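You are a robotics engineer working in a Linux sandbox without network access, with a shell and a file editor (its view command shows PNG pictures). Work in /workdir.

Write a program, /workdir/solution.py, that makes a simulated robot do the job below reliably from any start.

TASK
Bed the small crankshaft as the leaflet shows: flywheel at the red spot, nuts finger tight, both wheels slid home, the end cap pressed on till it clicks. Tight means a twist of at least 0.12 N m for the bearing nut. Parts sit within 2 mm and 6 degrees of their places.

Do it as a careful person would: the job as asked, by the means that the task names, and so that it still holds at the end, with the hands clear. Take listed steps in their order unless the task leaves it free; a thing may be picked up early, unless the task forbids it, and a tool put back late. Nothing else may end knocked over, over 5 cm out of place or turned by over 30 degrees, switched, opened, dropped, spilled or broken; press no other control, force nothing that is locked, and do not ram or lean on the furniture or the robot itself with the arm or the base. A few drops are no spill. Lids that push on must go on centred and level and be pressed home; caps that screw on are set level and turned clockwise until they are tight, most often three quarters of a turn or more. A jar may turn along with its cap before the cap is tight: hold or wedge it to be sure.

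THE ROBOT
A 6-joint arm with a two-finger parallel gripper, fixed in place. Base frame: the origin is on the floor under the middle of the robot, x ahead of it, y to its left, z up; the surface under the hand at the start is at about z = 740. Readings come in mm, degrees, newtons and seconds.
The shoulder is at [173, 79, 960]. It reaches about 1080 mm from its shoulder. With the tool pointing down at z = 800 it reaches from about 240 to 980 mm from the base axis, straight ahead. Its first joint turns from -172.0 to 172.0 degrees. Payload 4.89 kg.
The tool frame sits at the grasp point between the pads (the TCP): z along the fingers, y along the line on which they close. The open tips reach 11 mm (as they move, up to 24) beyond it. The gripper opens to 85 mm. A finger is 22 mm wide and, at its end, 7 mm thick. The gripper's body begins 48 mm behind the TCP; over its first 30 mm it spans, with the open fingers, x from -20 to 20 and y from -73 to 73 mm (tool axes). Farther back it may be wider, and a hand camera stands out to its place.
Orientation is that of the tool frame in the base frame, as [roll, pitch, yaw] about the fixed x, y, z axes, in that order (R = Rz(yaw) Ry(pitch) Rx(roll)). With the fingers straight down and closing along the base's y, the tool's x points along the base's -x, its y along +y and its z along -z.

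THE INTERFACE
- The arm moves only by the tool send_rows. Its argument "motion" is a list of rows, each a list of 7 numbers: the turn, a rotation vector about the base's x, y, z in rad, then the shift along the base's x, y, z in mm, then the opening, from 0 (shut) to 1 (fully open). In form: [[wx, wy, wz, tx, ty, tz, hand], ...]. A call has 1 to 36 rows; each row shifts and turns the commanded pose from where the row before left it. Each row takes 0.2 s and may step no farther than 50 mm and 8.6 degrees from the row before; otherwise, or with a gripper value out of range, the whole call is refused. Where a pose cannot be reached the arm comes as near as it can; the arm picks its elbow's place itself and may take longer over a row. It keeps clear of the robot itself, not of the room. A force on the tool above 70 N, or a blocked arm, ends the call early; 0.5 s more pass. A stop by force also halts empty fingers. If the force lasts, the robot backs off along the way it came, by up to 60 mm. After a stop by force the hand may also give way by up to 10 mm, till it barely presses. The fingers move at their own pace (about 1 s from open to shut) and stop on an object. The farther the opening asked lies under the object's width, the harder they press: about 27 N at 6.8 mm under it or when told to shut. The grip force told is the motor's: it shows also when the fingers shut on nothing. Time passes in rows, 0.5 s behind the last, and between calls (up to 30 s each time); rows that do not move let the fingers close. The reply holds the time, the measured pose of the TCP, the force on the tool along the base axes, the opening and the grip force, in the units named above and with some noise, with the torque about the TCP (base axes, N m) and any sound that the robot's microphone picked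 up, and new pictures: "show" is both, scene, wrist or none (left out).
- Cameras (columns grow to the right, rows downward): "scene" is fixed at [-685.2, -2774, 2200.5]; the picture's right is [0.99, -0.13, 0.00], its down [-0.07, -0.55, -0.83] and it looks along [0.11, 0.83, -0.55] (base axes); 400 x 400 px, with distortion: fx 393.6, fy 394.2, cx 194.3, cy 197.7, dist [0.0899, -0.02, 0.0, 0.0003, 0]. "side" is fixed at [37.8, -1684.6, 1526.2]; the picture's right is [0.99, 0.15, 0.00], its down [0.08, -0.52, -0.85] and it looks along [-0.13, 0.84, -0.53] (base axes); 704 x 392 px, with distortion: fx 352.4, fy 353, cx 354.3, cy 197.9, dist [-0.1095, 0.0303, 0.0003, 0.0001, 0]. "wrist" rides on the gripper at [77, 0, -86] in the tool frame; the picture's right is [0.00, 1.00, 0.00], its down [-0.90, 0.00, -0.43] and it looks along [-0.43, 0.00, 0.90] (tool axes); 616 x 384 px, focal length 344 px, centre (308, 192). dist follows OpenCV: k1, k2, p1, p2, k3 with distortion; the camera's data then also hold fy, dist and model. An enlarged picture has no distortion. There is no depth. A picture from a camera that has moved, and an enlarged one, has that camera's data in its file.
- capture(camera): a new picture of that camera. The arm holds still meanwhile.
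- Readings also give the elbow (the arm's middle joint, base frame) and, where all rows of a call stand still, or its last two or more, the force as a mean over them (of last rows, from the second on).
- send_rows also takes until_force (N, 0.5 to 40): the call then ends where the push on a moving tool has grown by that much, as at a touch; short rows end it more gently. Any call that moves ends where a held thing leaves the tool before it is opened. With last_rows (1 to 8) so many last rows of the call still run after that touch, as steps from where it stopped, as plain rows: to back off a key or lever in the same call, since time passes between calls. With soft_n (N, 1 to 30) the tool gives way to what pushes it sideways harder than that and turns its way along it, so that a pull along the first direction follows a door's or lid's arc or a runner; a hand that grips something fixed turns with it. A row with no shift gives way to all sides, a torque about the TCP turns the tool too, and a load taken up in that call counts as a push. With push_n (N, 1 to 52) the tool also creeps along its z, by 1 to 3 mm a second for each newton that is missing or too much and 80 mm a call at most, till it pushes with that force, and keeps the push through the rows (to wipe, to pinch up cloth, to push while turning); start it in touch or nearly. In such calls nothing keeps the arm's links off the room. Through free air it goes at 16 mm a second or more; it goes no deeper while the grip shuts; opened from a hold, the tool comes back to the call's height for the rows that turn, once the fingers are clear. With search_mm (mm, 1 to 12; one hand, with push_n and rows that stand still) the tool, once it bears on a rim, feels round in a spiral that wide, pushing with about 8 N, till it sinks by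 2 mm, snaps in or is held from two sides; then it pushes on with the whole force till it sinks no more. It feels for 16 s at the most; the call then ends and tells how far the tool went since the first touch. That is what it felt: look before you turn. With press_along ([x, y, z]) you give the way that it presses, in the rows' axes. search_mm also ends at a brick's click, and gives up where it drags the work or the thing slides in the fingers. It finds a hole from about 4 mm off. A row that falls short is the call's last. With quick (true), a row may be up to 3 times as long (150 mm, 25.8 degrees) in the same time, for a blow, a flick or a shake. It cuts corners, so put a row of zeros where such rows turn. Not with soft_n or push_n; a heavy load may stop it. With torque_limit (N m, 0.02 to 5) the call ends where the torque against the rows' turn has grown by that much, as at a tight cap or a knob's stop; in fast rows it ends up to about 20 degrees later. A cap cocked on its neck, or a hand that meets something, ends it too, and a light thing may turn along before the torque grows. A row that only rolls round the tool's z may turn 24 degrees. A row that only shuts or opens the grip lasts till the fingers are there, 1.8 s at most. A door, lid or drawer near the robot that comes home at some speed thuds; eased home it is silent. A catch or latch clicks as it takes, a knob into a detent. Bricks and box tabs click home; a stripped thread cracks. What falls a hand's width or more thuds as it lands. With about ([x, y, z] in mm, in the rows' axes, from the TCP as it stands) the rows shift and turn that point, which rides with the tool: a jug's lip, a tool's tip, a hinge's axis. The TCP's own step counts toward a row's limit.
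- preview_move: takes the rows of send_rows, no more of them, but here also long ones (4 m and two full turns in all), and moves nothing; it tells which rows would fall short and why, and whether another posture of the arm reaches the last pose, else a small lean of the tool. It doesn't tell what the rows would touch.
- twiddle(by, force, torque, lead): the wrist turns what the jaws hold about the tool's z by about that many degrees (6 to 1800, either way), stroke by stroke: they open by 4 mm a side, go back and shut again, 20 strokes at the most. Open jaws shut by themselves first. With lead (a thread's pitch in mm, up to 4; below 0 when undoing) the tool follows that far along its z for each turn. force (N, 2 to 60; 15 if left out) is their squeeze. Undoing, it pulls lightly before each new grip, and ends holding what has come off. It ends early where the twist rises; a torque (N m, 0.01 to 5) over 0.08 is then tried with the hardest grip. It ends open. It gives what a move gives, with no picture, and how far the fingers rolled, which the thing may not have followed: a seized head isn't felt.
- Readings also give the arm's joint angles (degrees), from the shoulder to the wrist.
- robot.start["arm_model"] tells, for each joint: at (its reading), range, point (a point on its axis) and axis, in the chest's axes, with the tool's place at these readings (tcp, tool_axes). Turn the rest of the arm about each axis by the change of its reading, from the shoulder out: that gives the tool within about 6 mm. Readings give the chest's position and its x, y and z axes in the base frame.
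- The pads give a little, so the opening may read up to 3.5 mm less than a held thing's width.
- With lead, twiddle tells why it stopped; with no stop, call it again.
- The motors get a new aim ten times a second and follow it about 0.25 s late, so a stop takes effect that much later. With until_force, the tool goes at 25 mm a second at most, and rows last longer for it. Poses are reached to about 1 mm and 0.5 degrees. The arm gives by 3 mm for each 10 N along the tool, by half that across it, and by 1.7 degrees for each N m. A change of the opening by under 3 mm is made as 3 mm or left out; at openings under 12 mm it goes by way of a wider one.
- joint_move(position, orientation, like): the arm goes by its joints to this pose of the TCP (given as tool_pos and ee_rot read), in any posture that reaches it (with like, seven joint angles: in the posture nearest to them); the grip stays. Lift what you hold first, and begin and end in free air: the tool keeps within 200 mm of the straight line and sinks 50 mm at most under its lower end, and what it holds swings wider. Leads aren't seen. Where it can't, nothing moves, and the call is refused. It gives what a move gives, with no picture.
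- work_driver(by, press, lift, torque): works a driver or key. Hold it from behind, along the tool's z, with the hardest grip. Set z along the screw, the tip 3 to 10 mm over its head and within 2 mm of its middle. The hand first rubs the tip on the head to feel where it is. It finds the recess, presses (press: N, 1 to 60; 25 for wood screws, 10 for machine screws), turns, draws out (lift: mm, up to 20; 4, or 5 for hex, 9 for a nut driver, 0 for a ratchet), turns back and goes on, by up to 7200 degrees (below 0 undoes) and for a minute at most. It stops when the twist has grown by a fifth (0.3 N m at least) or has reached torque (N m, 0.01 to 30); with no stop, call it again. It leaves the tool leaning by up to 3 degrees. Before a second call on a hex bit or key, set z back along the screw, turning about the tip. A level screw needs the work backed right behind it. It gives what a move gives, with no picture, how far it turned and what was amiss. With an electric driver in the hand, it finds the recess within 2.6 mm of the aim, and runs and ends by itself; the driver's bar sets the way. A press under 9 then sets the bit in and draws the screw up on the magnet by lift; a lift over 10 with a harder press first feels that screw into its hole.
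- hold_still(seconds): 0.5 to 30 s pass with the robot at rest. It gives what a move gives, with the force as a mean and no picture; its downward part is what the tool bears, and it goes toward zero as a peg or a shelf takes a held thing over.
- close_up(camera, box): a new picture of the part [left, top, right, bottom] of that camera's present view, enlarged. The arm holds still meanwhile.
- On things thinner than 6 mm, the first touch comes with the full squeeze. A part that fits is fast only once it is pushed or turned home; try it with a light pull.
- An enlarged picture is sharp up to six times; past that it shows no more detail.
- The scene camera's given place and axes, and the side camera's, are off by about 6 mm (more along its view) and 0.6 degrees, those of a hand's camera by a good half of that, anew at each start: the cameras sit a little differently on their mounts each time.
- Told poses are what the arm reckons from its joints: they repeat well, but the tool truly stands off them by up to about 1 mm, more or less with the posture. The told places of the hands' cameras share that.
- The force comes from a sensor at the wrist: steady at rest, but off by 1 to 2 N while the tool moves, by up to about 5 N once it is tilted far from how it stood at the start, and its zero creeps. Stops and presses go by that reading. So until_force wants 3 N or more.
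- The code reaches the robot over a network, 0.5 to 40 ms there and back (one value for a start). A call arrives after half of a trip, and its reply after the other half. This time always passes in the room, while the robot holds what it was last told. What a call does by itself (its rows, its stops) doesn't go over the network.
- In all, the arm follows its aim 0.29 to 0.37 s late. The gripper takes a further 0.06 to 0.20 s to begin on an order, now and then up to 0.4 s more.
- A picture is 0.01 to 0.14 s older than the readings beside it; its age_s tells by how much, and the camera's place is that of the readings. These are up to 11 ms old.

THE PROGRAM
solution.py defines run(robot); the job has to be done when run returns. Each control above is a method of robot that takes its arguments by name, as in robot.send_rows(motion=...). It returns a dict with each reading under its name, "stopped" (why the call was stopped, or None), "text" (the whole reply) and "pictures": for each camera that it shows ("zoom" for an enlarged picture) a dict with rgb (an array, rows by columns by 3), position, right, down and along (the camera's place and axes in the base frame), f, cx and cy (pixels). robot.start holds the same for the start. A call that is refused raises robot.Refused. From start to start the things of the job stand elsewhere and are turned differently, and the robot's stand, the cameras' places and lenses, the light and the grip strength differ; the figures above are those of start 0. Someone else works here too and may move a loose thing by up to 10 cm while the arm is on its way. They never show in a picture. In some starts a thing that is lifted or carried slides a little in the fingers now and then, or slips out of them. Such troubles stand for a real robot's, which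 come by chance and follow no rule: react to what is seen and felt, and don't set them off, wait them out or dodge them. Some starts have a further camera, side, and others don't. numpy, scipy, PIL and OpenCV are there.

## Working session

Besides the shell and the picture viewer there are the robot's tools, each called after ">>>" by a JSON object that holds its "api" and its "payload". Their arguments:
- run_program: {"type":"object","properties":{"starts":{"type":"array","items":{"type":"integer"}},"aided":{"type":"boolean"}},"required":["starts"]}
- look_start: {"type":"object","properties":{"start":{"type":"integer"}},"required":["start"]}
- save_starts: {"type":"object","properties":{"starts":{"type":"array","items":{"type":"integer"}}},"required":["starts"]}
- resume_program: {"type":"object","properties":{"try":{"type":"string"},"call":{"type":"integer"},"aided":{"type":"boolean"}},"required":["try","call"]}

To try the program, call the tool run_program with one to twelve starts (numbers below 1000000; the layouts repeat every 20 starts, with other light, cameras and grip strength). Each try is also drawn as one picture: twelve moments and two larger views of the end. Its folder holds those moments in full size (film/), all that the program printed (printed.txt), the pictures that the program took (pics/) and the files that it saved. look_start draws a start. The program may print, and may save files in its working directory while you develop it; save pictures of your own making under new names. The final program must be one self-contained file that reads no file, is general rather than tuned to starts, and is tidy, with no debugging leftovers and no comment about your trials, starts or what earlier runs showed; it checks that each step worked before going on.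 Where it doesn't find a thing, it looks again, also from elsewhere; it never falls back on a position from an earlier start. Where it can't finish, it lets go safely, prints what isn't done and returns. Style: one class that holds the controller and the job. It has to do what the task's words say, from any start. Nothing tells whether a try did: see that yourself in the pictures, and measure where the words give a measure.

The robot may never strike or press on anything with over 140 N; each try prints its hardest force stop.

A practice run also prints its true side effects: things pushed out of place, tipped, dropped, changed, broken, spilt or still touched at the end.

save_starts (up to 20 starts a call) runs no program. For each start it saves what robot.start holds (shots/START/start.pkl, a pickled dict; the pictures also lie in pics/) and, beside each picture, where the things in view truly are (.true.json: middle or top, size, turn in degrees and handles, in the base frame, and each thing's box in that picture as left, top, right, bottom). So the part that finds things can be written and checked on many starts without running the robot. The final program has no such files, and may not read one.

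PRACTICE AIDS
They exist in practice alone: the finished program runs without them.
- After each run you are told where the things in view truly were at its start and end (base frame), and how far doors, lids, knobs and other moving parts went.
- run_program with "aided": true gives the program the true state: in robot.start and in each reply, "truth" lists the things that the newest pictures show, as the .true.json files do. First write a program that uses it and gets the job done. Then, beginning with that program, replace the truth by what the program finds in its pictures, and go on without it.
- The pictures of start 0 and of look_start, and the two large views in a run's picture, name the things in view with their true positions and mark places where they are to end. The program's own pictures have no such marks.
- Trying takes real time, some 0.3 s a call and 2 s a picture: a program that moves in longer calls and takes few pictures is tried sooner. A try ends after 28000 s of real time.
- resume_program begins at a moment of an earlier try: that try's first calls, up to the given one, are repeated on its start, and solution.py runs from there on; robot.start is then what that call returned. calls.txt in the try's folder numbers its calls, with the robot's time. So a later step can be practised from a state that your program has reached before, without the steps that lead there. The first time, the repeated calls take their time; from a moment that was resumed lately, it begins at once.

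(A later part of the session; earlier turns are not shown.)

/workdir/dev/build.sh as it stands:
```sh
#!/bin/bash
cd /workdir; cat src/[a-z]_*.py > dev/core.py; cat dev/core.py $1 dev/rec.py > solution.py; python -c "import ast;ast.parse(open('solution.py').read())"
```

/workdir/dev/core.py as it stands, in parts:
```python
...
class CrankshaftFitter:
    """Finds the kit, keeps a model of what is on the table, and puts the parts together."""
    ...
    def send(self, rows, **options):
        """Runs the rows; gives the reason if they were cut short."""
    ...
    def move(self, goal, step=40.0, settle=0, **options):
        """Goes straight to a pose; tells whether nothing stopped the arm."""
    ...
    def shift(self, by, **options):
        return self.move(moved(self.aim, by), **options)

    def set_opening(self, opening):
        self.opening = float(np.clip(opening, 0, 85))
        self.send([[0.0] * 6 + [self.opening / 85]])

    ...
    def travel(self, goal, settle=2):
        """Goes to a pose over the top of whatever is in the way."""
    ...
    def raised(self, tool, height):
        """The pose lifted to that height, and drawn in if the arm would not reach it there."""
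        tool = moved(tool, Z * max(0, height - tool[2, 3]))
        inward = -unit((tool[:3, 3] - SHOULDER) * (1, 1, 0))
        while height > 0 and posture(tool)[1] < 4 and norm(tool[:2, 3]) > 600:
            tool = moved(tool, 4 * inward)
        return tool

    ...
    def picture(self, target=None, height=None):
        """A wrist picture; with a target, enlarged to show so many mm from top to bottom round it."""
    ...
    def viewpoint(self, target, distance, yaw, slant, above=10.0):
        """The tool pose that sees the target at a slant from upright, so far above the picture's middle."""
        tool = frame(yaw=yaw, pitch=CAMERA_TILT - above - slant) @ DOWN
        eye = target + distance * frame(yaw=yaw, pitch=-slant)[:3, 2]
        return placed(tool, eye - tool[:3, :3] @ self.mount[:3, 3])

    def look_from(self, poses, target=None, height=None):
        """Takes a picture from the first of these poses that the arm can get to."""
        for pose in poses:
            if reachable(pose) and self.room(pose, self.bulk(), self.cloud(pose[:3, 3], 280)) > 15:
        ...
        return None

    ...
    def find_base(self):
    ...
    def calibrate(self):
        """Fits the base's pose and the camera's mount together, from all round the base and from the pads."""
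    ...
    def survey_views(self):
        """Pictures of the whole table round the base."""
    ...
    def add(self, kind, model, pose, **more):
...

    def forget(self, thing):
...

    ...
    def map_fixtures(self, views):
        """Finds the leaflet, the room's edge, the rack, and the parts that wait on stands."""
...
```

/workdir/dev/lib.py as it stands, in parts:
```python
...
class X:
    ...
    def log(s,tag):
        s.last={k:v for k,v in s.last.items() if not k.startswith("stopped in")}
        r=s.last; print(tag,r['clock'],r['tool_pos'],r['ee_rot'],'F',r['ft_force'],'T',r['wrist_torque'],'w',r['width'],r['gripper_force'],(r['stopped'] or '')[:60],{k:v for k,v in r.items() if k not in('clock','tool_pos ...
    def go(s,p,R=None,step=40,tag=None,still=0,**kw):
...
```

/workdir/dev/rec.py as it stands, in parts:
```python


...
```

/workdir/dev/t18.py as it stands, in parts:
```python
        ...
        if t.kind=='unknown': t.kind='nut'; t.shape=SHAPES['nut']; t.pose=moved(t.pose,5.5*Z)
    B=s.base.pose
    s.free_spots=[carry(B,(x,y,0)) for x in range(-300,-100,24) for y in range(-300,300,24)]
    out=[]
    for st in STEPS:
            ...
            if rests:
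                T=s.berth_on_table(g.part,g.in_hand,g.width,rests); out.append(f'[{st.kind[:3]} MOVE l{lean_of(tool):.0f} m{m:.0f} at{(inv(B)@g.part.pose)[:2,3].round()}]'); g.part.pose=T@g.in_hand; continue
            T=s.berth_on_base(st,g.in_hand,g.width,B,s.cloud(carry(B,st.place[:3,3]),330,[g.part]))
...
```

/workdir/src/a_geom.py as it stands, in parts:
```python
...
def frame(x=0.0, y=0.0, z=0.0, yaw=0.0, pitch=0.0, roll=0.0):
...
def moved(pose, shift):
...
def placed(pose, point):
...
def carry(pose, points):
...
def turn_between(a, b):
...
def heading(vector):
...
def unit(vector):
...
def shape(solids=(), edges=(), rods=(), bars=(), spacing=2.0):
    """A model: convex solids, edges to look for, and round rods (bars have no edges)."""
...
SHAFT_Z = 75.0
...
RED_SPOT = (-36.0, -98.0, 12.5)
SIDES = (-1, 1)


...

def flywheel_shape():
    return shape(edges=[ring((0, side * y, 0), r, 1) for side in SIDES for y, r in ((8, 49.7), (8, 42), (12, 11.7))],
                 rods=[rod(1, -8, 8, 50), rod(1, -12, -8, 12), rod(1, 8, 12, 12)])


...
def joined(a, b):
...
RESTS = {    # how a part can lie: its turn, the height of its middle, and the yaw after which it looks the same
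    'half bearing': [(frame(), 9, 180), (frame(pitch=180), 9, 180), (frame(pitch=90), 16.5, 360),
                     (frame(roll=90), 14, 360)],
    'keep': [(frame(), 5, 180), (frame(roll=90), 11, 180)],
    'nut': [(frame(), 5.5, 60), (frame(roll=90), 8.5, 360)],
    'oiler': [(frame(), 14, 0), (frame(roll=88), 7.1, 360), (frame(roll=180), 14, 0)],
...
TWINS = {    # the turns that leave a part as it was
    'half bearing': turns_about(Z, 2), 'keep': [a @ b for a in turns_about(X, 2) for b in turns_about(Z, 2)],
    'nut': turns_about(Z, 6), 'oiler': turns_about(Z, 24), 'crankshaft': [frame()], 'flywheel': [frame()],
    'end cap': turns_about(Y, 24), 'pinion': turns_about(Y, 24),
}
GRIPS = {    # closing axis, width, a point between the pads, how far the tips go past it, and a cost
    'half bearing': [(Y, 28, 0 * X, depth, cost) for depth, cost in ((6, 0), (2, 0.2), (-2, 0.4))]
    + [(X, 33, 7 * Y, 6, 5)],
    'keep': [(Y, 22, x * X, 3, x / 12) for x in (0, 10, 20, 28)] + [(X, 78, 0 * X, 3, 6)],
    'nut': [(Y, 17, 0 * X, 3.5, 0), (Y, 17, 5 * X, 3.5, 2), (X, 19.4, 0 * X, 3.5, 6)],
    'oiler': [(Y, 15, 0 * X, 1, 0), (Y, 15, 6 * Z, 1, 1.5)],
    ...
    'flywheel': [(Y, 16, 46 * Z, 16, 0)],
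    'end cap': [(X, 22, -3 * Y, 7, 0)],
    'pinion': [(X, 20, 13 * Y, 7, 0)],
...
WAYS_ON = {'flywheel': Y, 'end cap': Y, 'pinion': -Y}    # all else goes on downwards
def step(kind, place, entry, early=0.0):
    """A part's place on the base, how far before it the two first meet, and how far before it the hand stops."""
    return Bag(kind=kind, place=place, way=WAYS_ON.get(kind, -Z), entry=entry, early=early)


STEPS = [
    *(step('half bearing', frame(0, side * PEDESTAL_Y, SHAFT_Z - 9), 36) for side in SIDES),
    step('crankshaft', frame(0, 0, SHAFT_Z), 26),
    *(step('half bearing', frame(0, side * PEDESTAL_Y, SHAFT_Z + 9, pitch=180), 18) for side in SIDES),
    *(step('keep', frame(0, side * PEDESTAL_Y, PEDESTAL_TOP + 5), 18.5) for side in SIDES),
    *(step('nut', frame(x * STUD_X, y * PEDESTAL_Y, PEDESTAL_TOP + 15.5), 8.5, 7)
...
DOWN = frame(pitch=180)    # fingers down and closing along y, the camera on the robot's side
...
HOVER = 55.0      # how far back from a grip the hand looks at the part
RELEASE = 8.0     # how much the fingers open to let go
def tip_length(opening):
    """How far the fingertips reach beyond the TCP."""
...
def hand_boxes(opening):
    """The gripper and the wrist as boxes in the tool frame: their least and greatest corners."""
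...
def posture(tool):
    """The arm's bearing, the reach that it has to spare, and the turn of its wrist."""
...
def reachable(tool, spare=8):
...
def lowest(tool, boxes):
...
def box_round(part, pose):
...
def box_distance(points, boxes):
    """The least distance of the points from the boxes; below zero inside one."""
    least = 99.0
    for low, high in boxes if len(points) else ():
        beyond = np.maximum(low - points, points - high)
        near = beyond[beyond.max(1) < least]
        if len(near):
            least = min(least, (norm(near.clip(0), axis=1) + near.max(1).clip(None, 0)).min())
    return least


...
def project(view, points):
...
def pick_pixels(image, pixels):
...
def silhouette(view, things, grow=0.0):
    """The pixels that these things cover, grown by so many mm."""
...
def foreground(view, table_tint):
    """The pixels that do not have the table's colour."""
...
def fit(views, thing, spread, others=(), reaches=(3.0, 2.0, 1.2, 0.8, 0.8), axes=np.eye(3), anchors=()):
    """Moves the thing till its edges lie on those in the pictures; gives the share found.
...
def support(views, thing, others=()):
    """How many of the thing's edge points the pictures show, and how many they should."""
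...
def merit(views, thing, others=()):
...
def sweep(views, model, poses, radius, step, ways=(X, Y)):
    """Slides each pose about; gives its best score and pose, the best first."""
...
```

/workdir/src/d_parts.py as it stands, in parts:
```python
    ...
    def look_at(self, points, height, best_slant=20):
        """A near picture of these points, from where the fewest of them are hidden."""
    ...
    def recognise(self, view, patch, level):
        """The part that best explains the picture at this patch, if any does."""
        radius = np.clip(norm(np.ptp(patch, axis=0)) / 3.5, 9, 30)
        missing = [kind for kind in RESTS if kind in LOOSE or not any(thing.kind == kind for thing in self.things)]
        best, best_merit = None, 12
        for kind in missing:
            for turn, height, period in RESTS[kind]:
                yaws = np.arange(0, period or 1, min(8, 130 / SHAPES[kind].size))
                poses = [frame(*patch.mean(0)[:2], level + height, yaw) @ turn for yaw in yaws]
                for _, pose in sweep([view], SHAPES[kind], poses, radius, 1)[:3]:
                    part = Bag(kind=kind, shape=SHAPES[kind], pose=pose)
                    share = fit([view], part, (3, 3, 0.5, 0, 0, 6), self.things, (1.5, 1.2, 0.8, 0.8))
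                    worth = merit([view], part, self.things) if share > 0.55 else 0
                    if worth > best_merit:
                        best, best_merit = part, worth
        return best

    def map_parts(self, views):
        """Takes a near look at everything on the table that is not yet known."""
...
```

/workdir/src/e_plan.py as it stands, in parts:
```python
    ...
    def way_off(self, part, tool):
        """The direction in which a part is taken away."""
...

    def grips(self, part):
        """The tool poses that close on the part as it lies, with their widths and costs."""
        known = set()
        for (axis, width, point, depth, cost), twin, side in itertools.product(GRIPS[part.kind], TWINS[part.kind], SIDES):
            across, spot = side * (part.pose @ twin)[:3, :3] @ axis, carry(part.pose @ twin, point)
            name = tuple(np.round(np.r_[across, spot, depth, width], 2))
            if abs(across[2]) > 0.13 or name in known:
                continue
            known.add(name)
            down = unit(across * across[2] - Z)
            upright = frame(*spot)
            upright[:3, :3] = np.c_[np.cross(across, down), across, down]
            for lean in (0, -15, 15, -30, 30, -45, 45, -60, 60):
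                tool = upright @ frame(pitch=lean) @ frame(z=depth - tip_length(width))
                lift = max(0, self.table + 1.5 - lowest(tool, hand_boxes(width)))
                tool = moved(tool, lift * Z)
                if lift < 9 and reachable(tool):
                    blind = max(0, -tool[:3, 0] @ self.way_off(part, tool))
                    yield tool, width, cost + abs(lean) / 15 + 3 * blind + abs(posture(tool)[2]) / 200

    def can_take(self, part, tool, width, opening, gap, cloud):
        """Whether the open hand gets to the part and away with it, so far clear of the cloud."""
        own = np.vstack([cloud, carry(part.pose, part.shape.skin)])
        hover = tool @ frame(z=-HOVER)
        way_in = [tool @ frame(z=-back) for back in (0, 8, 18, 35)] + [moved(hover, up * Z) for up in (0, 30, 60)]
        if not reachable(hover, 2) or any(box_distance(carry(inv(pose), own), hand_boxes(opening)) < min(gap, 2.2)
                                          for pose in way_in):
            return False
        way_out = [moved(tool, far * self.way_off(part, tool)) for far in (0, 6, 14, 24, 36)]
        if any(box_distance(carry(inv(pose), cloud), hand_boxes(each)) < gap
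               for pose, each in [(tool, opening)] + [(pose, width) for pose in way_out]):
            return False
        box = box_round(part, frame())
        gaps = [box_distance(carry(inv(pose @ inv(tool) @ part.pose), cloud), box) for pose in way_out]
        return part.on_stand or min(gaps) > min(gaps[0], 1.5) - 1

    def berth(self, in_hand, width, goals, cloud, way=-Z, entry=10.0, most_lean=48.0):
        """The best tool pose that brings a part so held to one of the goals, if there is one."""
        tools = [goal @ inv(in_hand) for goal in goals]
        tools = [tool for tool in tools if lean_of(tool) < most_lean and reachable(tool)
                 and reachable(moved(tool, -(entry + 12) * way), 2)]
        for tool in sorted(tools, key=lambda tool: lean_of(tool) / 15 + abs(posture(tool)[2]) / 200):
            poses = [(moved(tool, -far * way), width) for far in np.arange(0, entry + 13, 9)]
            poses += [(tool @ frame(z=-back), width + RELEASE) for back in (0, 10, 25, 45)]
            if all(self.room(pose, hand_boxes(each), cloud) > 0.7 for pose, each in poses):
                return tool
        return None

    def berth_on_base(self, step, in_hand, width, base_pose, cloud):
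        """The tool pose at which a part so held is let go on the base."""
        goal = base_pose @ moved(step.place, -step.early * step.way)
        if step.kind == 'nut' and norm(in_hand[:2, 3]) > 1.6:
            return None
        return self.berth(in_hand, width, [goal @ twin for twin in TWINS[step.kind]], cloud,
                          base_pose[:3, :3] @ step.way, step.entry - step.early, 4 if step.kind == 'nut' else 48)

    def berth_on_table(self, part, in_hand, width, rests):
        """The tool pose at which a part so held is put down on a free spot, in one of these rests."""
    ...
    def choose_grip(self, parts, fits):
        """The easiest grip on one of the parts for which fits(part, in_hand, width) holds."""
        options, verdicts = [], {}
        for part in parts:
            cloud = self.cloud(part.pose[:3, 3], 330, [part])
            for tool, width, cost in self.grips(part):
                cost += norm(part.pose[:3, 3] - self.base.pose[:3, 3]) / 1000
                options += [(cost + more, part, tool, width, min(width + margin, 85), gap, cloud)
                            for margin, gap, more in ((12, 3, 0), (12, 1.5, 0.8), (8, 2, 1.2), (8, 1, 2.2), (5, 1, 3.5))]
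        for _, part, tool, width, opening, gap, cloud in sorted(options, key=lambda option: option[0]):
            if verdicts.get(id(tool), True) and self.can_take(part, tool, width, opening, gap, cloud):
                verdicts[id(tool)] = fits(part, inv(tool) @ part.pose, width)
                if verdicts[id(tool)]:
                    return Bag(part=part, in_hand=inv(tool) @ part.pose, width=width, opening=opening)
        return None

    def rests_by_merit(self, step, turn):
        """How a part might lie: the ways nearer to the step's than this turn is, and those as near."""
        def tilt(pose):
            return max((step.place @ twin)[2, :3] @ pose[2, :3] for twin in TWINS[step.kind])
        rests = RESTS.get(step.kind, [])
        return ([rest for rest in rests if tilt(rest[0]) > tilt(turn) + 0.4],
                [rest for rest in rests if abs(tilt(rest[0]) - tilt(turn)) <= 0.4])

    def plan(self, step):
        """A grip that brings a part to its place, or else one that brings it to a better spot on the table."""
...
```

View /workdir/dev/a.png

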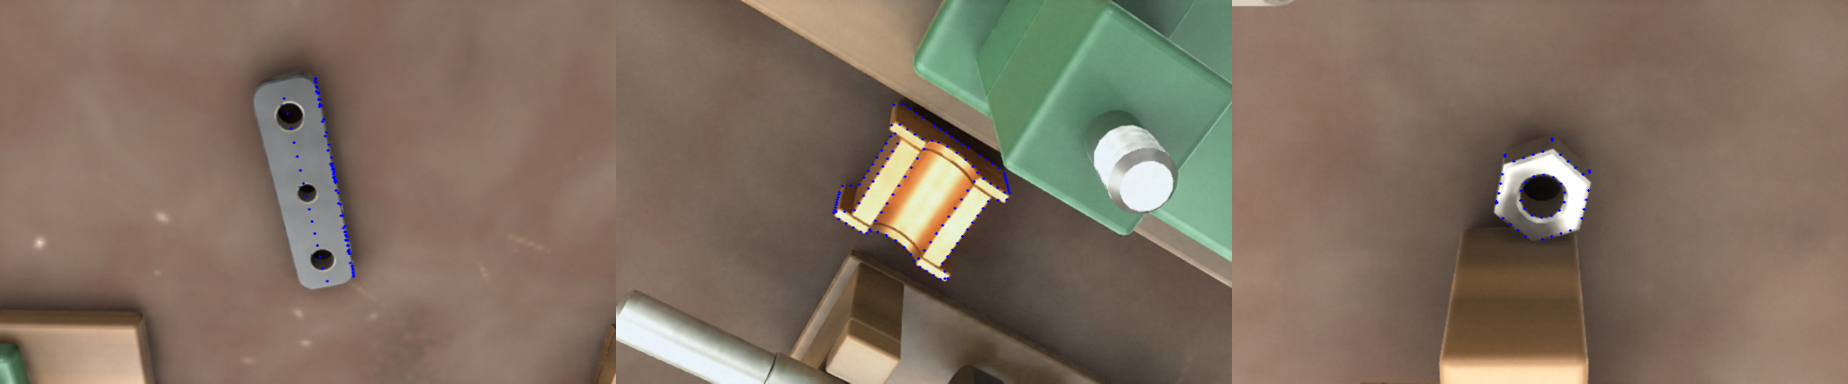

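```bash
cd /workdir; python - <<'E'
p='/workdir/src/d_parts.py'; s=open(p).read()
s=s.replace('''                    worth = merit([view], part, self.things) if share > 0.55 else 0
''','''                    covered = pick_pixels(silhouette(view, [part], 1), project(view, patch)).mean()
                    worth = merit([view], part, self.things) * covered ** 3 if share > 0.55 else 0
''').replace("None, 12","None, 3")
open(p,'w').write(s)

p='/workdir/src/e_plan.py'; s=open(p).read()
a=s.index("    def grips"); b=s.index("    def berth(")
s=s[:a]+'''    def grips(self, part):
        """Ways to close on the part as it lies: cost, tool pose, width and the opening to come with."""
        known = set()
        for grip, twin, side in itertools.product(GRIPS[part.kind], TWINS[part.kind], SIDES):
            axis, width, point, depth, cost = grip
            across, spot = side * (part.pose @ twin)[:3, :3] @ axis, carry(part.pose @ twin, point)
            name = tuple(np.round(np.r_[across, spot, depth, width], 2))
            if abs(across[2]) > 0.13 or name in known:
                continue
            known.add(name)
            down = unit(across * across[2] - Z)
            upright = frame(*spot)
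            upright[:3, :3] = np.c_[np.cross(across, down), across, down]
            for lean in np.arange(-60, 61, 7.5):
                leaning = upright @ frame(pitch=lean) @ frame(z=depth - tip_length(width))
                lift = max(0, self.table + 1.5 - lowest(leaning, hand_boxes(width)))
                if lift < 9 and reachable(leaning):
                    blind = max(0, -leaning[:3, 0] @ self.way_off(part, leaning))
                    effort = cost + abs(lean) / 15 + 3 * blind + abs(posture(leaning)[2]) / 200
                    for aside, (margin, more) in itertools.product((0, -4, 4, -8, 8), ((12, 0), (8, 1.2), (5, 3))):
                        yield (effort + abs(aside) / 3 + more, moved(leaning, lift * Z + aside * upright[:3, 0]),
                               width, min(width + margin, 85))

    def gap_for(self, part, tool, width, opening, cloud):
        """How far the hand stays clear of the cloud, as it comes to the part and goes away with it."""
        hover, least = tool @ frame(z=-HOVER), 4.0
        way_in = [tool @ frame(z=-back) for back in (0, 8, 18, 35)] + [moved(hover, up * Z) for up in (0, 30, 60)]
        way_out = [moved(tool, far * self.way_off(part, tool)) for far in (0, 6, 14, 24, 36)]
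        for pose, each in [(pose, opening) for pose in way_in] + [(pose, width) for pose in way_out]:
            least = min(least, box_distance(carry(inv(pose), cloud), hand_boxes(each)))
            if least < 0.8:
                return 0.0
        own, box = carry(part.pose, part.shape.skin), box_round(part, frame())
        if not reachable(hover, 2) or min(box_distance(carry(inv(pose), own), hand_boxes(opening)) for pose in way_in) < 1:
            return 0.0
        gaps = [box_distance(carry(inv(pose @ inv(tool) @ part.pose), cloud), box) for pose in way_out]
        return least if part.on_stand or min(gaps) > min(gaps[0], 1.5) - 1 else 0.0

'''+s[b:]
a=s.index("        options, verdicts"); b=s.index("    def rests_by_merit")
s=s[:a]+'''        options, best = [], Bag(part=None, cost=np.inf)
        for part in parts:
            cloud, far = self.cloud(part.pose[:3, 3], 260, [part]), norm((part.pose - self.base.pose)[:3, 3])
            options += [(cost + far / 1000, part, cloud, *grip) for cost, *grip in self.grips(part)]
        for cost, part, cloud, tool, width, opening in sorted(options, key=lambda option: option[0]):
            if cost >= best.cost:
                break
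            gap = self.gap_for(part, tool, width, opening, cloud)
            if gap and cost + 4 / gap - 1 < best.cost and fits(part, inv(tool) @ part.pose, width):
                best = Bag(part=part, cost=cost + 4 / gap - 1, in_hand=inv(tool) @ part.pose, width=width, opening=opening)
        return best if best.part else None

'''+s[b:]
open(p,'w').write(s)

p='/workdir/src/a_geom.py'; s=open(p).read()
s=s.replace("+ [(X, 33, 7 * Y, 6, 5)],","+ [(X, 33, 7 * Y, depth, cost) for depth, cost in ((6, 5), (0, 6))],")
s=s.replace("for x in (0, 10, 20, 28)]","for x in (0, 14, 26)]")
s=s.replace("(Y, 17, 5 * X, 3.5, 2), ","(Y, 17, 0 * X, 0, 2), ")
s=s.replace('''    least = 99.0
    for low, high in boxes if len(points) else ():
''','''    least = 25.0
    points = points[((points > boxes[:, 0].min(0) - least) & (points < boxes[:, 1].max(0) + least)).all(1)]
    for low, high in boxes if len(points) else ():
''')
open(p,'w').write(s)
p='/workdir/dev/t18.py'; s=open(p).read()
s=s.replace("    B=s.base.pose\n","    B=s.base.pose\n    s.things=[t for t in s.things if not(t.kind=='keep' and t.pose[2,2]<.5)]\n")
s=s.replace("out.append(f'[{st.kind[:3]} MOVE","out.append(f'[{st.kind[:3]} c{g.cost:.1f} w{g.width} MOVE")
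open(p,'w').write(s)
E
cd dev; (python t18.py 0 > /tmp/o0 2>&1 & python t18.py 1 > /tmp/o1 2>&1; wait); cat /tmp/o0 /tmp/o1 | sed 's/ fl en.l15.x-3 pi.x-13//' | cut -c1-330
```

```text
start43 5 ha ha cr ha ha ke ke nu nu nu nu oi oi fl en/l7/x-3 pi/x-13
start45 12 ha ha/l30/m5/x-3 cr ha ha ke ke nu nu nu nu oi oi fl en/l8/x-3 pi/x-13
start47 20 ha ha cr ha ha ke ke/l8 nu nu nu [nut c6.2 w17 MOVE l23 m12 at[ 122. -221.]] nu oi oi fl en/l8/x-3 pi/x-13
start50 4 ha ha cr ha ha ke ke nu nu nu nu oi oi fl en/l8/x-3 pi/x-13
start54 6 ha ha cr ha ha ke ke/l30/x-20 nu nu nu nu oi oi/l15 fl en/l8/x-3 pi/x-13
start58 11 ha ha/l30/x3 cr ha ha ke ke nu nu nu nu oi oi fl en/l8/x-3 pi/x-13
start40 4 ha ha cr ha ha ke ke nu nu nu nu oi oi fl en/l8/x-3 pi/x-13
start42 4 ha ha cr ha ha ke keep:NONE nu nu nu nu oi oi fl en/l8/x-3 pi/x-13
start51 60 ha ha cr ha ha ke ke/l22/x2 nu nu [nut c2.5 w17 MOVE l23 m12 at[ 111. -230.]] nu [nut c3.5 w17 MOVE l15 m12 at[ 126. -164.]] nu oi oi fl en/l8/x-3 pi/x-13
start56 25 ha [hal c7.9 w33 MOVE l15 m12 at[ 74. -53.]] ha cr ha ha ke ke/l23/x-1 nu nu nu nu oi oi/l8 fl en/l8/x-3 pi/x-13
start44 20 ha ha/l38/x3 cr ha ha ke ke nu nu nu [nut c4.7 w17 MOVE l8 m12 at[ 100. -185.]] nu oi oi fl en/l8/x-3 pi/x-13
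start46 5 ha ha/l45/x3 cr ha ha ke ke nu nu nu nu oi oi fl en/l8/x-3 pi/x-13
start48 33 ha ha cr ha ha ke ke/l15/x24 nu nu nu [nut c2.4 w17 MOVE l30 m12 at[ 140. -224.]] nu oi [oil c0.4 w15 MOVE l0 m12 at[84. 96.]] oi/l45/x1 fl en/l8/x-3 pi/x-13
start52 4 ha ha cr ha ha ke ke/l23/x2 nu nu nu nu oi oi fl en/l8/x-3 pi/x-13
start55 4 ha ha cr ha ha ke ke/l8/x14 nu nu nu nu oi oi fl en/l8/x-3 pi/x-13
start59 4 ha ha cr ha ha ke ke nu nu nu nu oi oi fl en/l8/x-3 pi/x-13
start41 19 ha ha cr ha ha ke ke nu nu nu [nut c2.3 w17 MOVE l8 m12 at[  98. -179.]] nu oi oi/l15 fl en/l7/x-3 pi/x-13
start49 22 ha ha cr ha ha ke ke nu nu nu [nut c10.1 w19.4 MOVE l53 m12 at[ 108. -215.]] nu oi oi/l8 fl en/l8/x-3 pi/x-13
start53 48 ha ha cr ha ha/l23 ke ke nu nu [nut c1.6 w17 MOVE l15 m12 at[ 167. -169.]] nu [nut c2.5 w17 MOVE l8 m12 at[ 119. -230.]] nu oi oi/l15 fl en/l8/x-3 pi/x-13
start57 27 ha ha cr ha ha ke ke nu nu nu [nut c2.4 w17 MOVE l30 m12 at[ 164. -223.]] nu oi oi fl en/l8/x-3 pi/x-13
```

```bash
cd /workdir; python - <<'E'
p='/workdir/src/a_geom.py'; s=open(p).read()
s=s.replace('''    return Bag(kind=kind, place=place, way=WAYS_ON.get(kind, -Z), entry=entry, early=early)''','''    return Bag(kind=kind, place=place, way=WAYS_ON.get(kind, -Z), entry=entry, early=early,
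               most_lean={'nut': 4, 'half bearing': 25, 'keep': 32}.get(kind, 48))''')
s=s.replace("'end cap': [(X, 22, -3 * Y, 7, 0)]","'end cap': [(X, 22, -3 * Y, 7, 0)]")
open(p,'w').write(s)
p='/workdir/src/e_plan.py'; s=open(p).read()
s=s.replace("step.entry - step.early, 4 if step.kind == 'nut' else 48)","step.entry - step.early, step.most_lean)")
open(p,'w').write(s)
E
cat >> src/d_parts.py <<'E'

    def look_round(self, point):
        """Brings the map up to date round a place where something may have been moved or dropped."""
        point, views = np.r_[point[:2], self.table], []
        self.set_opening(85)
        for turn in (-50, 50):
            views.append(self.look_from(self.viewpoint(point, distance, heading(point) + turn * share, slant)
                                        for share in (1, 0.5) for distance in (380, 330) for slant in (15, 28, 0, -15)))
        self.remap([view for view in views if view])

    def remap(self, views):
        """Forgets the loose things that have gone from these pictures, and finds those that are new."""
        for thing in [thing for thing in self.things if thing.kind in (*TWINS, 'unknown') and not thing.fitted]:
            seen = bare = 0
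            for view in views:
                others = [other for other in self.things if other is not thing] + view.hand
                spot = silhouette(view, [thing]) & ~silhouette(view, others)
                seen, bare = seen + spot.sum(), bare + (spot & ~foreground(view, self.table_tint)).sum()
            if seen > 100 and (bare > 0.7 * seen or thing.kind == 'unknown'):
                self.forget(thing)
        self.map_parts(views)
E
cat > src/f_work.py <<'E'

    # ---- taking and letting go

    def still_there(self, part):
        """Looks at the part from where the hand is, and corrects its pose."""
        view = self.picture(part.pose[:3, 3], np.clip(2.6 * part.shape.size, 60, 190))
        stand = [thing for thing in self.things if part.on_stand and thing.kind == 'stand' and thing.part == part.kind]
        seen = Bag(shape=joined(part.shape, stand[0].shape) if stand else part.shape, pose=part.pose)
        others = [thing for thing in self.things if not any(thing is own for own in (part, *stand))]
        share = fit([view], seen, (1.5, 1.5, 0.3, 0, 0, 0.5 if stand else 3), others, (2, 1.2, 0.8, 0.8))
        if stand:
            seen.shape = part.shape
            way = part.pose[:3, :3] @ WAYS_ON.get(part.kind, Y)
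            share = fit([view], seen, 0.2 + np.r_[np.abs(way), 0, 0, 0], others + stand, (1.2, 0.8))
        part.pose = seen.pose
        return share > 0.55

    def take(self, grip):
        """Picks the part up; tells whether it is in the hand."""
        part = grip.part
        self.set_opening(grip.opening)
        if not self.travel(part.pose @ inv(grip.in_hand) @ frame(z=-HOVER)):
            return False
        if not self.still_there(part):
            self.forget(part)
            return False
        tool = part.pose @ inv(grip.in_hand)
        self.move(tool @ frame(z=-32))
        if self.move(tool, step=5, settle=2, until_force=8):
            self.set_opening(0)
            if -4 < self.reading['width'] - grip.width < 2.5:
                off = (inv(self.tool()) @ part.pose - grip.in_hand)[:3, 3] * (1, 0, 1)
                part.in_hand, part.width, self.held = moved(grip.in_hand, off), grip.width, part
                self.shift((36 if part.on_stand else HOVER) * self.way_off(part, tool), step=12)
                part.on_stand = False
                return self.holding()
            self.set_opening(grip.opening)
        self.move(tool @ frame(z=-HOVER))
        self.forget(part)
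        return False

    def holding(self):
        """Whether the part is still in the hand; if it is not, it is forgotten."""
        if self.held and self.reading['width'] < self.held.width - 5:
            self.forget(self.held)
            self.held = None
        return self.held is not None

    def let_go(self):
        part, self.held = self.held, None
        part.pose = self.tool() @ part.in_hand
        self.set_opening(part.width + RELEASE)
        self.aim = self.tool()
        self.move(self.aim @ frame(z=-45), step=15)

    def see_held(self):
        """Finds how the part sits in the fingers."""
        part, tool = self.held, self.tool()
        pose = tool @ part.in_hand
        view = self.picture(pose[:3, 3], np.clip(2.8 * part.shape.size, 55, 150))
        firm = Bag(shape=part.shape, pose=pose)
        fit([view], firm, (0.7, 0.3, 0.7, 0.3, 1.5, 0.3), reaches=(1.2, 0.8, 0.6), axes=tool)
        best, best_merit = firm, merit([view], firm) + 0.12 * support([view], firm)[1]
        turned = [placed(tool @ frame(pitch=turn) @ part.in_hand, pose[:3, 3]) for turn in range(-24, 25, 4)]
        for _, guess in sweep([view], part.shape, turned, 12, 1, (tool[:3, 0], tool[:3, 2]))[:4]:
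            slid = Bag(shape=part.shape, pose=guess)
            fit([view], slid, (3, 0.3, 3, 0.3, 4, 0.3), reaches=(1.5, 1.2, 0.8, 0.6), axes=tool)
            if merit([view], slid) > best_merit:
                best, best_merit = slid, merit([view], slid)
        part.in_hand = inv(tool) @ best.pose

    def put_aside(self, rests):
        """Puts the part in the hand down on a free spot of the table."""
        part = self.held
        self.see_held()
        tool = self.berth_on_table(part, part.in_hand, part.width, rests)
        if tool is None:
            tool = self.berth_on_table(part, part.in_hand, part.width, RESTS.get(part.kind, []))
        if tool is None:
            raise RuntimeError(f'there is no room to put the {part.kind} down')
        self.travel(moved(tool, 15 * Z))
        if self.holding():
            self.move(moved(tool, -1.2 * Z), step=3, settle=1, until_force=5)
            self.let_go()
            part.pose = tool @ part.in_hand
            turn, height, _ = max(RESTS[part.kind], key=lambda rest: max(
                (rest[0] @ twin)[2, :3] @ part.pose[2, :3] for twin in TWINS[part.kind]))
            twin = max(TWINS[part.kind], key=lambda twin: (part.pose @ twin)[2, :3] @ turn[2, :3])
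            part.pose = frame(*part.pose[:2, 3], self.table + height, heading((part.pose @ twin @ inv(turn))[:2, 0])) @ turn

    def fetch(self, step):
        """Gets a part for the step into the hand, held so that it can go to its place."""
        for _ in range(12):
            grip, rests = self.plan(step)
            if grip is None:
                self.remap(self.survey_views())
            elif not self.take(grip):
                self.look_round(grip.part.pose[:3, 3])
            elif rests:
                self.put_aside(rests)
            else:
                return
        raise RuntimeError(f'no {step.kind} could be picked up')

    # ---- putting on

    def base_in_view(self, view):
        """The base's pose as this picture shows it, which takes up the arm's error hereabouts."""
        on_base = [thing for thing in self.things if thing.fitted]
        held = [Bag(shape=self.held.shape, pose=view.tool @ self.held.in_hand)] if self.held else []
        seen = Bag(shape=self.base.shape, pose=self.base.pose)
        share = fit([view], seen, (0.6, 0.6, 0.4, 0, 0, 0.1), on_base + held, (1.5, 1.2, 0.8, 0.8))
        return seen.pose if share > 0.5 else self.base.pose

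    def reach(self, goal):
        """Goes to a pose near by, and takes up what the arm falls short of it."""
        self.move(goal, step=10, settle=2)
        for _ in range(2):
            miss = (goal - self.tool())[:3, 3]
            if 0.3 < norm(miss) < 4:
                self.shift(miss, settle=2)

    def offer(self, step):
        """Brings the part before its place and looks; gives the tool pose at which it is on, if there is one."""
        part, way = self.held, self.base.pose[:3, :3] @ step.way
        place = carry(self.base.pose, step.place[:3, 3])
        cloud = self.cloud(place, 330)
        tool = self.berth_on_base(step, part.in_hand, part.width, self.base.pose, cloud)
        if tool is None or not self.travel(moved(tool, -(step.entry - step.early + 16) * way)) or not self.holding():
            return None
        self.see_held()
        base_pose = self.base_in_view(self.picture(place, 150))
        cloud = carry(base_pose @ inv(self.base.pose), cloud)
        return self.berth_on_base(step, part.in_hand, part.width, base_pose, cloud)

    def press(self, way, force, rows=5, **options):
        self.send([[0.0] * 6 + [self.opening / 85]] * rows, push_n=force, press_along=way.tolist(), **options)
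        self.aim = self.tool()

    def slide_on(self, step, tool):
        """Brings the part to the tool pose along the step's way, and feels about if it meets a rim."""
        way, entry = self.base.pose[:3, :3] @ step.way, step.entry - step.early
        self.reach(moved(tool, -(entry + 3) * way))
        self.shift((entry + 4.5) * way, step=2.5, settle=2, until_force=10)
        short = (tool - self.tool())[:3, 3] @ way
        if short > max(2.5, entry - 5) and self.holding():
            self.press(way, 10, search_mm=3.5)
            short = (tool - self.tool())[:3, 3] @ way
        return self.holding() and short < max(2.5, entry - 5)

    def tighten(self):
        """Runs the nut down its stud till it is finger tight."""
        part, self.held = self.held, None
        for _ in range(6):
            self.reading = self.robot.twiddle(by=1800, force=15, torque=NUT_TORQUE, lead=1.25)
            if 'torque asked' in str(self.reading['stopped']):
                break
        self.aim, self.opening = self.tool(), self.reading['width']
        self.shift(45 * Z, step=15)
        return 'torque asked' in str(self.reading['stopped'])

    def push_flywheel(self):
        """Pushes the hub along the shaft to its shoulder, with a finger on either side of the shaft."""
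        self.set_opening(16)
        tool = self.base.pose @ frame(0, -92 - 10.5, SHAFT_Z, 90, -15) @ DOWN @ frame(z=5 - tip_length(16))
        way = self.base.pose[:3, 1]
        self.travel(moved(tool, -17 * way))
        self.shift(22 * way, step=2.5, settle=2, until_force=8)
        self.shift(-15 * way)

    def press_cap(self):
        self.heard = ''
        for _ in range(14):
            if 'snap' in self.heard or 'click' in self.heard or -np.array(self.reading['ft_force']) @ self.base.pose[:3, 1] > 50:
                break
            self.shift(2 * self.base.pose[:3, 1], settle=2)

    def inspect(self, step, part):
        """How far the part is seen to be short of its place; None if it is not seen there."""
        upright = step.way[2] != 0
        place = self.base.pose @ step.place
        part.pose = place
        view = self.look_at(carry(place, part.shape.skin), 120, 45 if upright else 5)
        place = self.base_in_view(view) @ step.place
        way = self.base.pose[:3, :3] @ step.way
        poses = [moved(place, -short * way) @ frame(yaw=yaw) for short in np.arange(-1, step.entry, 1.5)
                 for yaw in (range(0, 60, 6) if step.kind == 'nut' else (0,))]
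        best = None
        for _, pose in sweep([view], part.shape, poses, 0.5, 0.5)[:3]:
            seen = Bag(shape=part.shape, pose=pose)
            others = [thing for thing in self.things if thing is not part]
            share = fit([view], seen, np.r_[0.3 + 2 * np.abs(step.way), 1, 1, 3 if upright else 1], others, (1.2, 0.8, 0.8), self.base.pose)
            if share > 0.5 and (best is None or merit([view], seen, others) > best[0]):
                best = merit([view], seen, others), (place - seen.pose)[:3, 3] @ way, share, seen.pose
        return best

    def install(self, step):
        for _ in range(5):
            if not self.holding():
                self.fetch(step)
            part = self.held
            tool = self.offer(step)
            if tool is None:
                if self.holding():
                    self.put_aside(self.rests_by_merit(step, step.place)[1])
                else:
                    self.look_round(self.tool()[:3, 3])
                continue
            if not self.slide_on(step, tool):
                self.move(moved(tool, -(step.entry - step.early + 16) * self.base.pose[:3, :3] @ step.way), step=5)
                continue
            if step.kind == 'nut':
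                self.tighten()
            else:
                if step.kind == 'end cap':
                    self.press_cap()
                self.let_go()
            part.fitted = True
            if step.kind == 'flywheel':
                part.pose = self.base.pose @ moved(step.place, -step.early * step.way)
                self.push_flywheel()
            self.inspect(step, part)
            return
        raise RuntimeError(f'the {step.kind} would not go on')

    def work(self):
        self.base = self.find_base()
        self.things.append(self.base)
        if not self.calibrate():
            raise RuntimeError('the base could not be measured')
        views = self.survey_views()
        self.map_fixtures(views)
        self.map_parts(views)
        for step in STEPS:
            self.install(step)
        self.travel(self.raised(self.aim, self.table + 300))
E
python - <<'E'
p='/workdir/src/a_geom.py'; s=open(p).read()
s=s.replace("SIDES = (-1, 1)\n","NUT_TORQUE = 0.24     # N m: finger tight, and well over the least that is asked\nSIDES = (-1, 1)\n",1)
open(p,'w').write(s)
E
cat > dev/x3.py <<'E'


_log = open('log.txt', 'w')
def _show(T): return np.r_[T[:3,3], Rotation.from_matrix(T[:3,:3]).as_euler('xyz', degrees=True)[::-1]].round(1).tolist()
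def _L(s, *a): print(f"[{s.robot._n}]", *a, file=_log, flush=True)
def _wrap(name):
    f = getattr(CrankshaftFitter, name)
    def g(s, *a, **k):
        before = s.held.in_hand.copy() if s.held else None
        p0 = a[0].pose.copy() if name == 'still_there' else None
        r = f(s, *a, **k)
        B = inv(s.base.pose)
        if name == 'plan': _L(s, '== plan', a[0].kind, r[0] and (_show(B @ r[0].part.pose), 'cost %.1f' % r[0].cost, 'in_hand', _show(r[0].in_hand), r[0].opening), 'ASIDE' if r[1] else '')
        elif name == 'still_there': _L(s, name, r, _show(inv(p0) @ a[0].pose))
        elif name == 'see_held': _L(s, name, (s.held.in_hand - before)[:3,3].round(1), turn_between(before, s.held.in_hand).round(1), 'w', s.reading['width'])
        elif name == 'base_in_view': _L(s, name, _show(B @ r)[:4])
        elif name == 'slide_on': _L(s, name, r, 'off', (B[:3,:3] @ (s.tool() - a[1])[:3,3]).round(1), 'F', (B[:3,:3] @ s.reading['ft_force']).round(0), s.reading['stopped'])
        elif name == 'press': _L(s, name, s.reading['text'][:200].replace('\n', ' '))
        elif name == 'inspect': _L(s, name, r and ('short %.1f share %.2f' % r[1:3], _show(B @ r[3])))
        elif name == 'offer': _L(s, name, r is not None and _show(B @ r))
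        else: _L(s, name, r, s.reading['stopped'] or '', s.heard[-40:], _show(B @ s.tool())[:3])
        return r
    setattr(CrankshaftFitter, name, g)
for _n in 'plan still_there take see_held base_in_view offer slide_on press tighten push_flywheel press_cap inspect put_aside look_round remap'.split(): _wrap(_n)


def run(robot):
    s = CrankshaftFitter(robot)
    try:
        s.work()
    except RuntimeError as trouble:
        print('NOT DONE:', trouble)
    finally:
        _pk.dump((s.mount, [(t.kind, t.pose, getattr(t, 'part', None), t.shape.solids) for t in s.things]), open('map.pk', 'wb'))
E
bash dev/build.sh dev/x3.py
```

```text
(no output)
```

>>> {"api": "run_program", "payload": {"starts": [60,63]}}

```text
start 60: the program ran to its end; ended at 1132 s after 444 calls; force stops 0; side effects: none; picture: runs/019_start60/film.png
truly, at the start (base frame, mm): small crankshaft middle [680.0, -143.0, 774.0], turned -180.0 degrees; half bearing middle [684.0, 275.0, 749.0], turned -148.0 degrees; half bearing middle [585.0, 41.0, 749.0], turned -106.0 degrees; bearing keep middle [732.0, -7.0, 745.0], turned -84.0 degrees; wick oiler middle [539.0, 69.0, 754.0], turned 166.0 degrees; half bearing middle [449.0, -39.0, 749.0], turned 35.0 degrees; half bearing middle [471.0, 158.0, 749.0], turned -65.0 degrees; bearing keep middle [321.0, 37.0, 745.0], turned 30.0 degrees; wick oiler middle [745.0, 154.0, 754.0], turned -22.0 degrees; flywheel middle [565.0, -364.0, 801.0], turned 90.0 degrees; road pinion middle [690.0, 185.0, 784.0], turned -90.0 degrees; bearing nut middle [767.0, -126.0, 745.0], turned -13.0 degrees; bearing nut middle [671.0, -274.0, 745.0], turned 97.0 degrees; bearing nut middle [758.0, -204.0, 745.0], turned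 -59.0 degrees; bearing nut middle [751.0, -322.0, 745.0], turned -142.0 degrees; end cap middle [695.0, -352.0, 784.0], turned 90.0 degrees
truly, at the end (base frame, mm): small crankshaft middle [559.0, -143.0, 805.0], turned -180.0 degrees; half bearing middle [560.0, -90.0, 806.0], turned 90.0 degrees; bearing keep middle [732.0, -7.0, 745.0], turned -84.0 degrees; half bearing middle [560.0, -190.0, 806.0], turned 90.0 degrees; half bearing middle [448.0, 70.0, 754.0], turned 5.0 degrees; bearing keep middle [321.0, 37.0, 745.0], turned 30.0 degrees; flywheel middle [565.0, -364.0, 801.0], turned 90.0 degrees; end cap middle [695.0, -352.0, 784.0], turned 90.0 degrees
solution.py:1242: UserWarning: Gimbal lock detected. Setting third angle to zero since it is not possible to uniquely determine all angles.
  grip, rests = self.plan(step)
NOT DONE: no half bearing could be picked up

start 63: the program ran to its end; ended at 578 s after 387 calls; force stops 0; side effects: none; picture: runs/019_start63/film.png
truly, at the start (base frame, mm): 
truly, at the end (base frame, mm): small crankshaft middle [638.0, 223.0, 805.0], turned -135.0 degrees; half bearing middle [601.0, 261.0, 824.0], turned -45.0 degrees; bearing keep middle [672.0, 191.0, 838.0], turned -135.0 degrees; bearing keep middle [601.0, 262.0, 838.0], turned -135.0 degrees; flywheel middle [799.0, 71.0, 801.0], turned 135.0 degrees; bearing nut middle [568.0, 378.0, 745.0], turned -151.0 degrees; bearing nut middle [744.0, 394.0, 745.0], turned -61.0 degrees; leaflet middle [838.0, 498.0, 873.0], turned -49.0 degrees
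NOT DONE: no nut could be picked up
```

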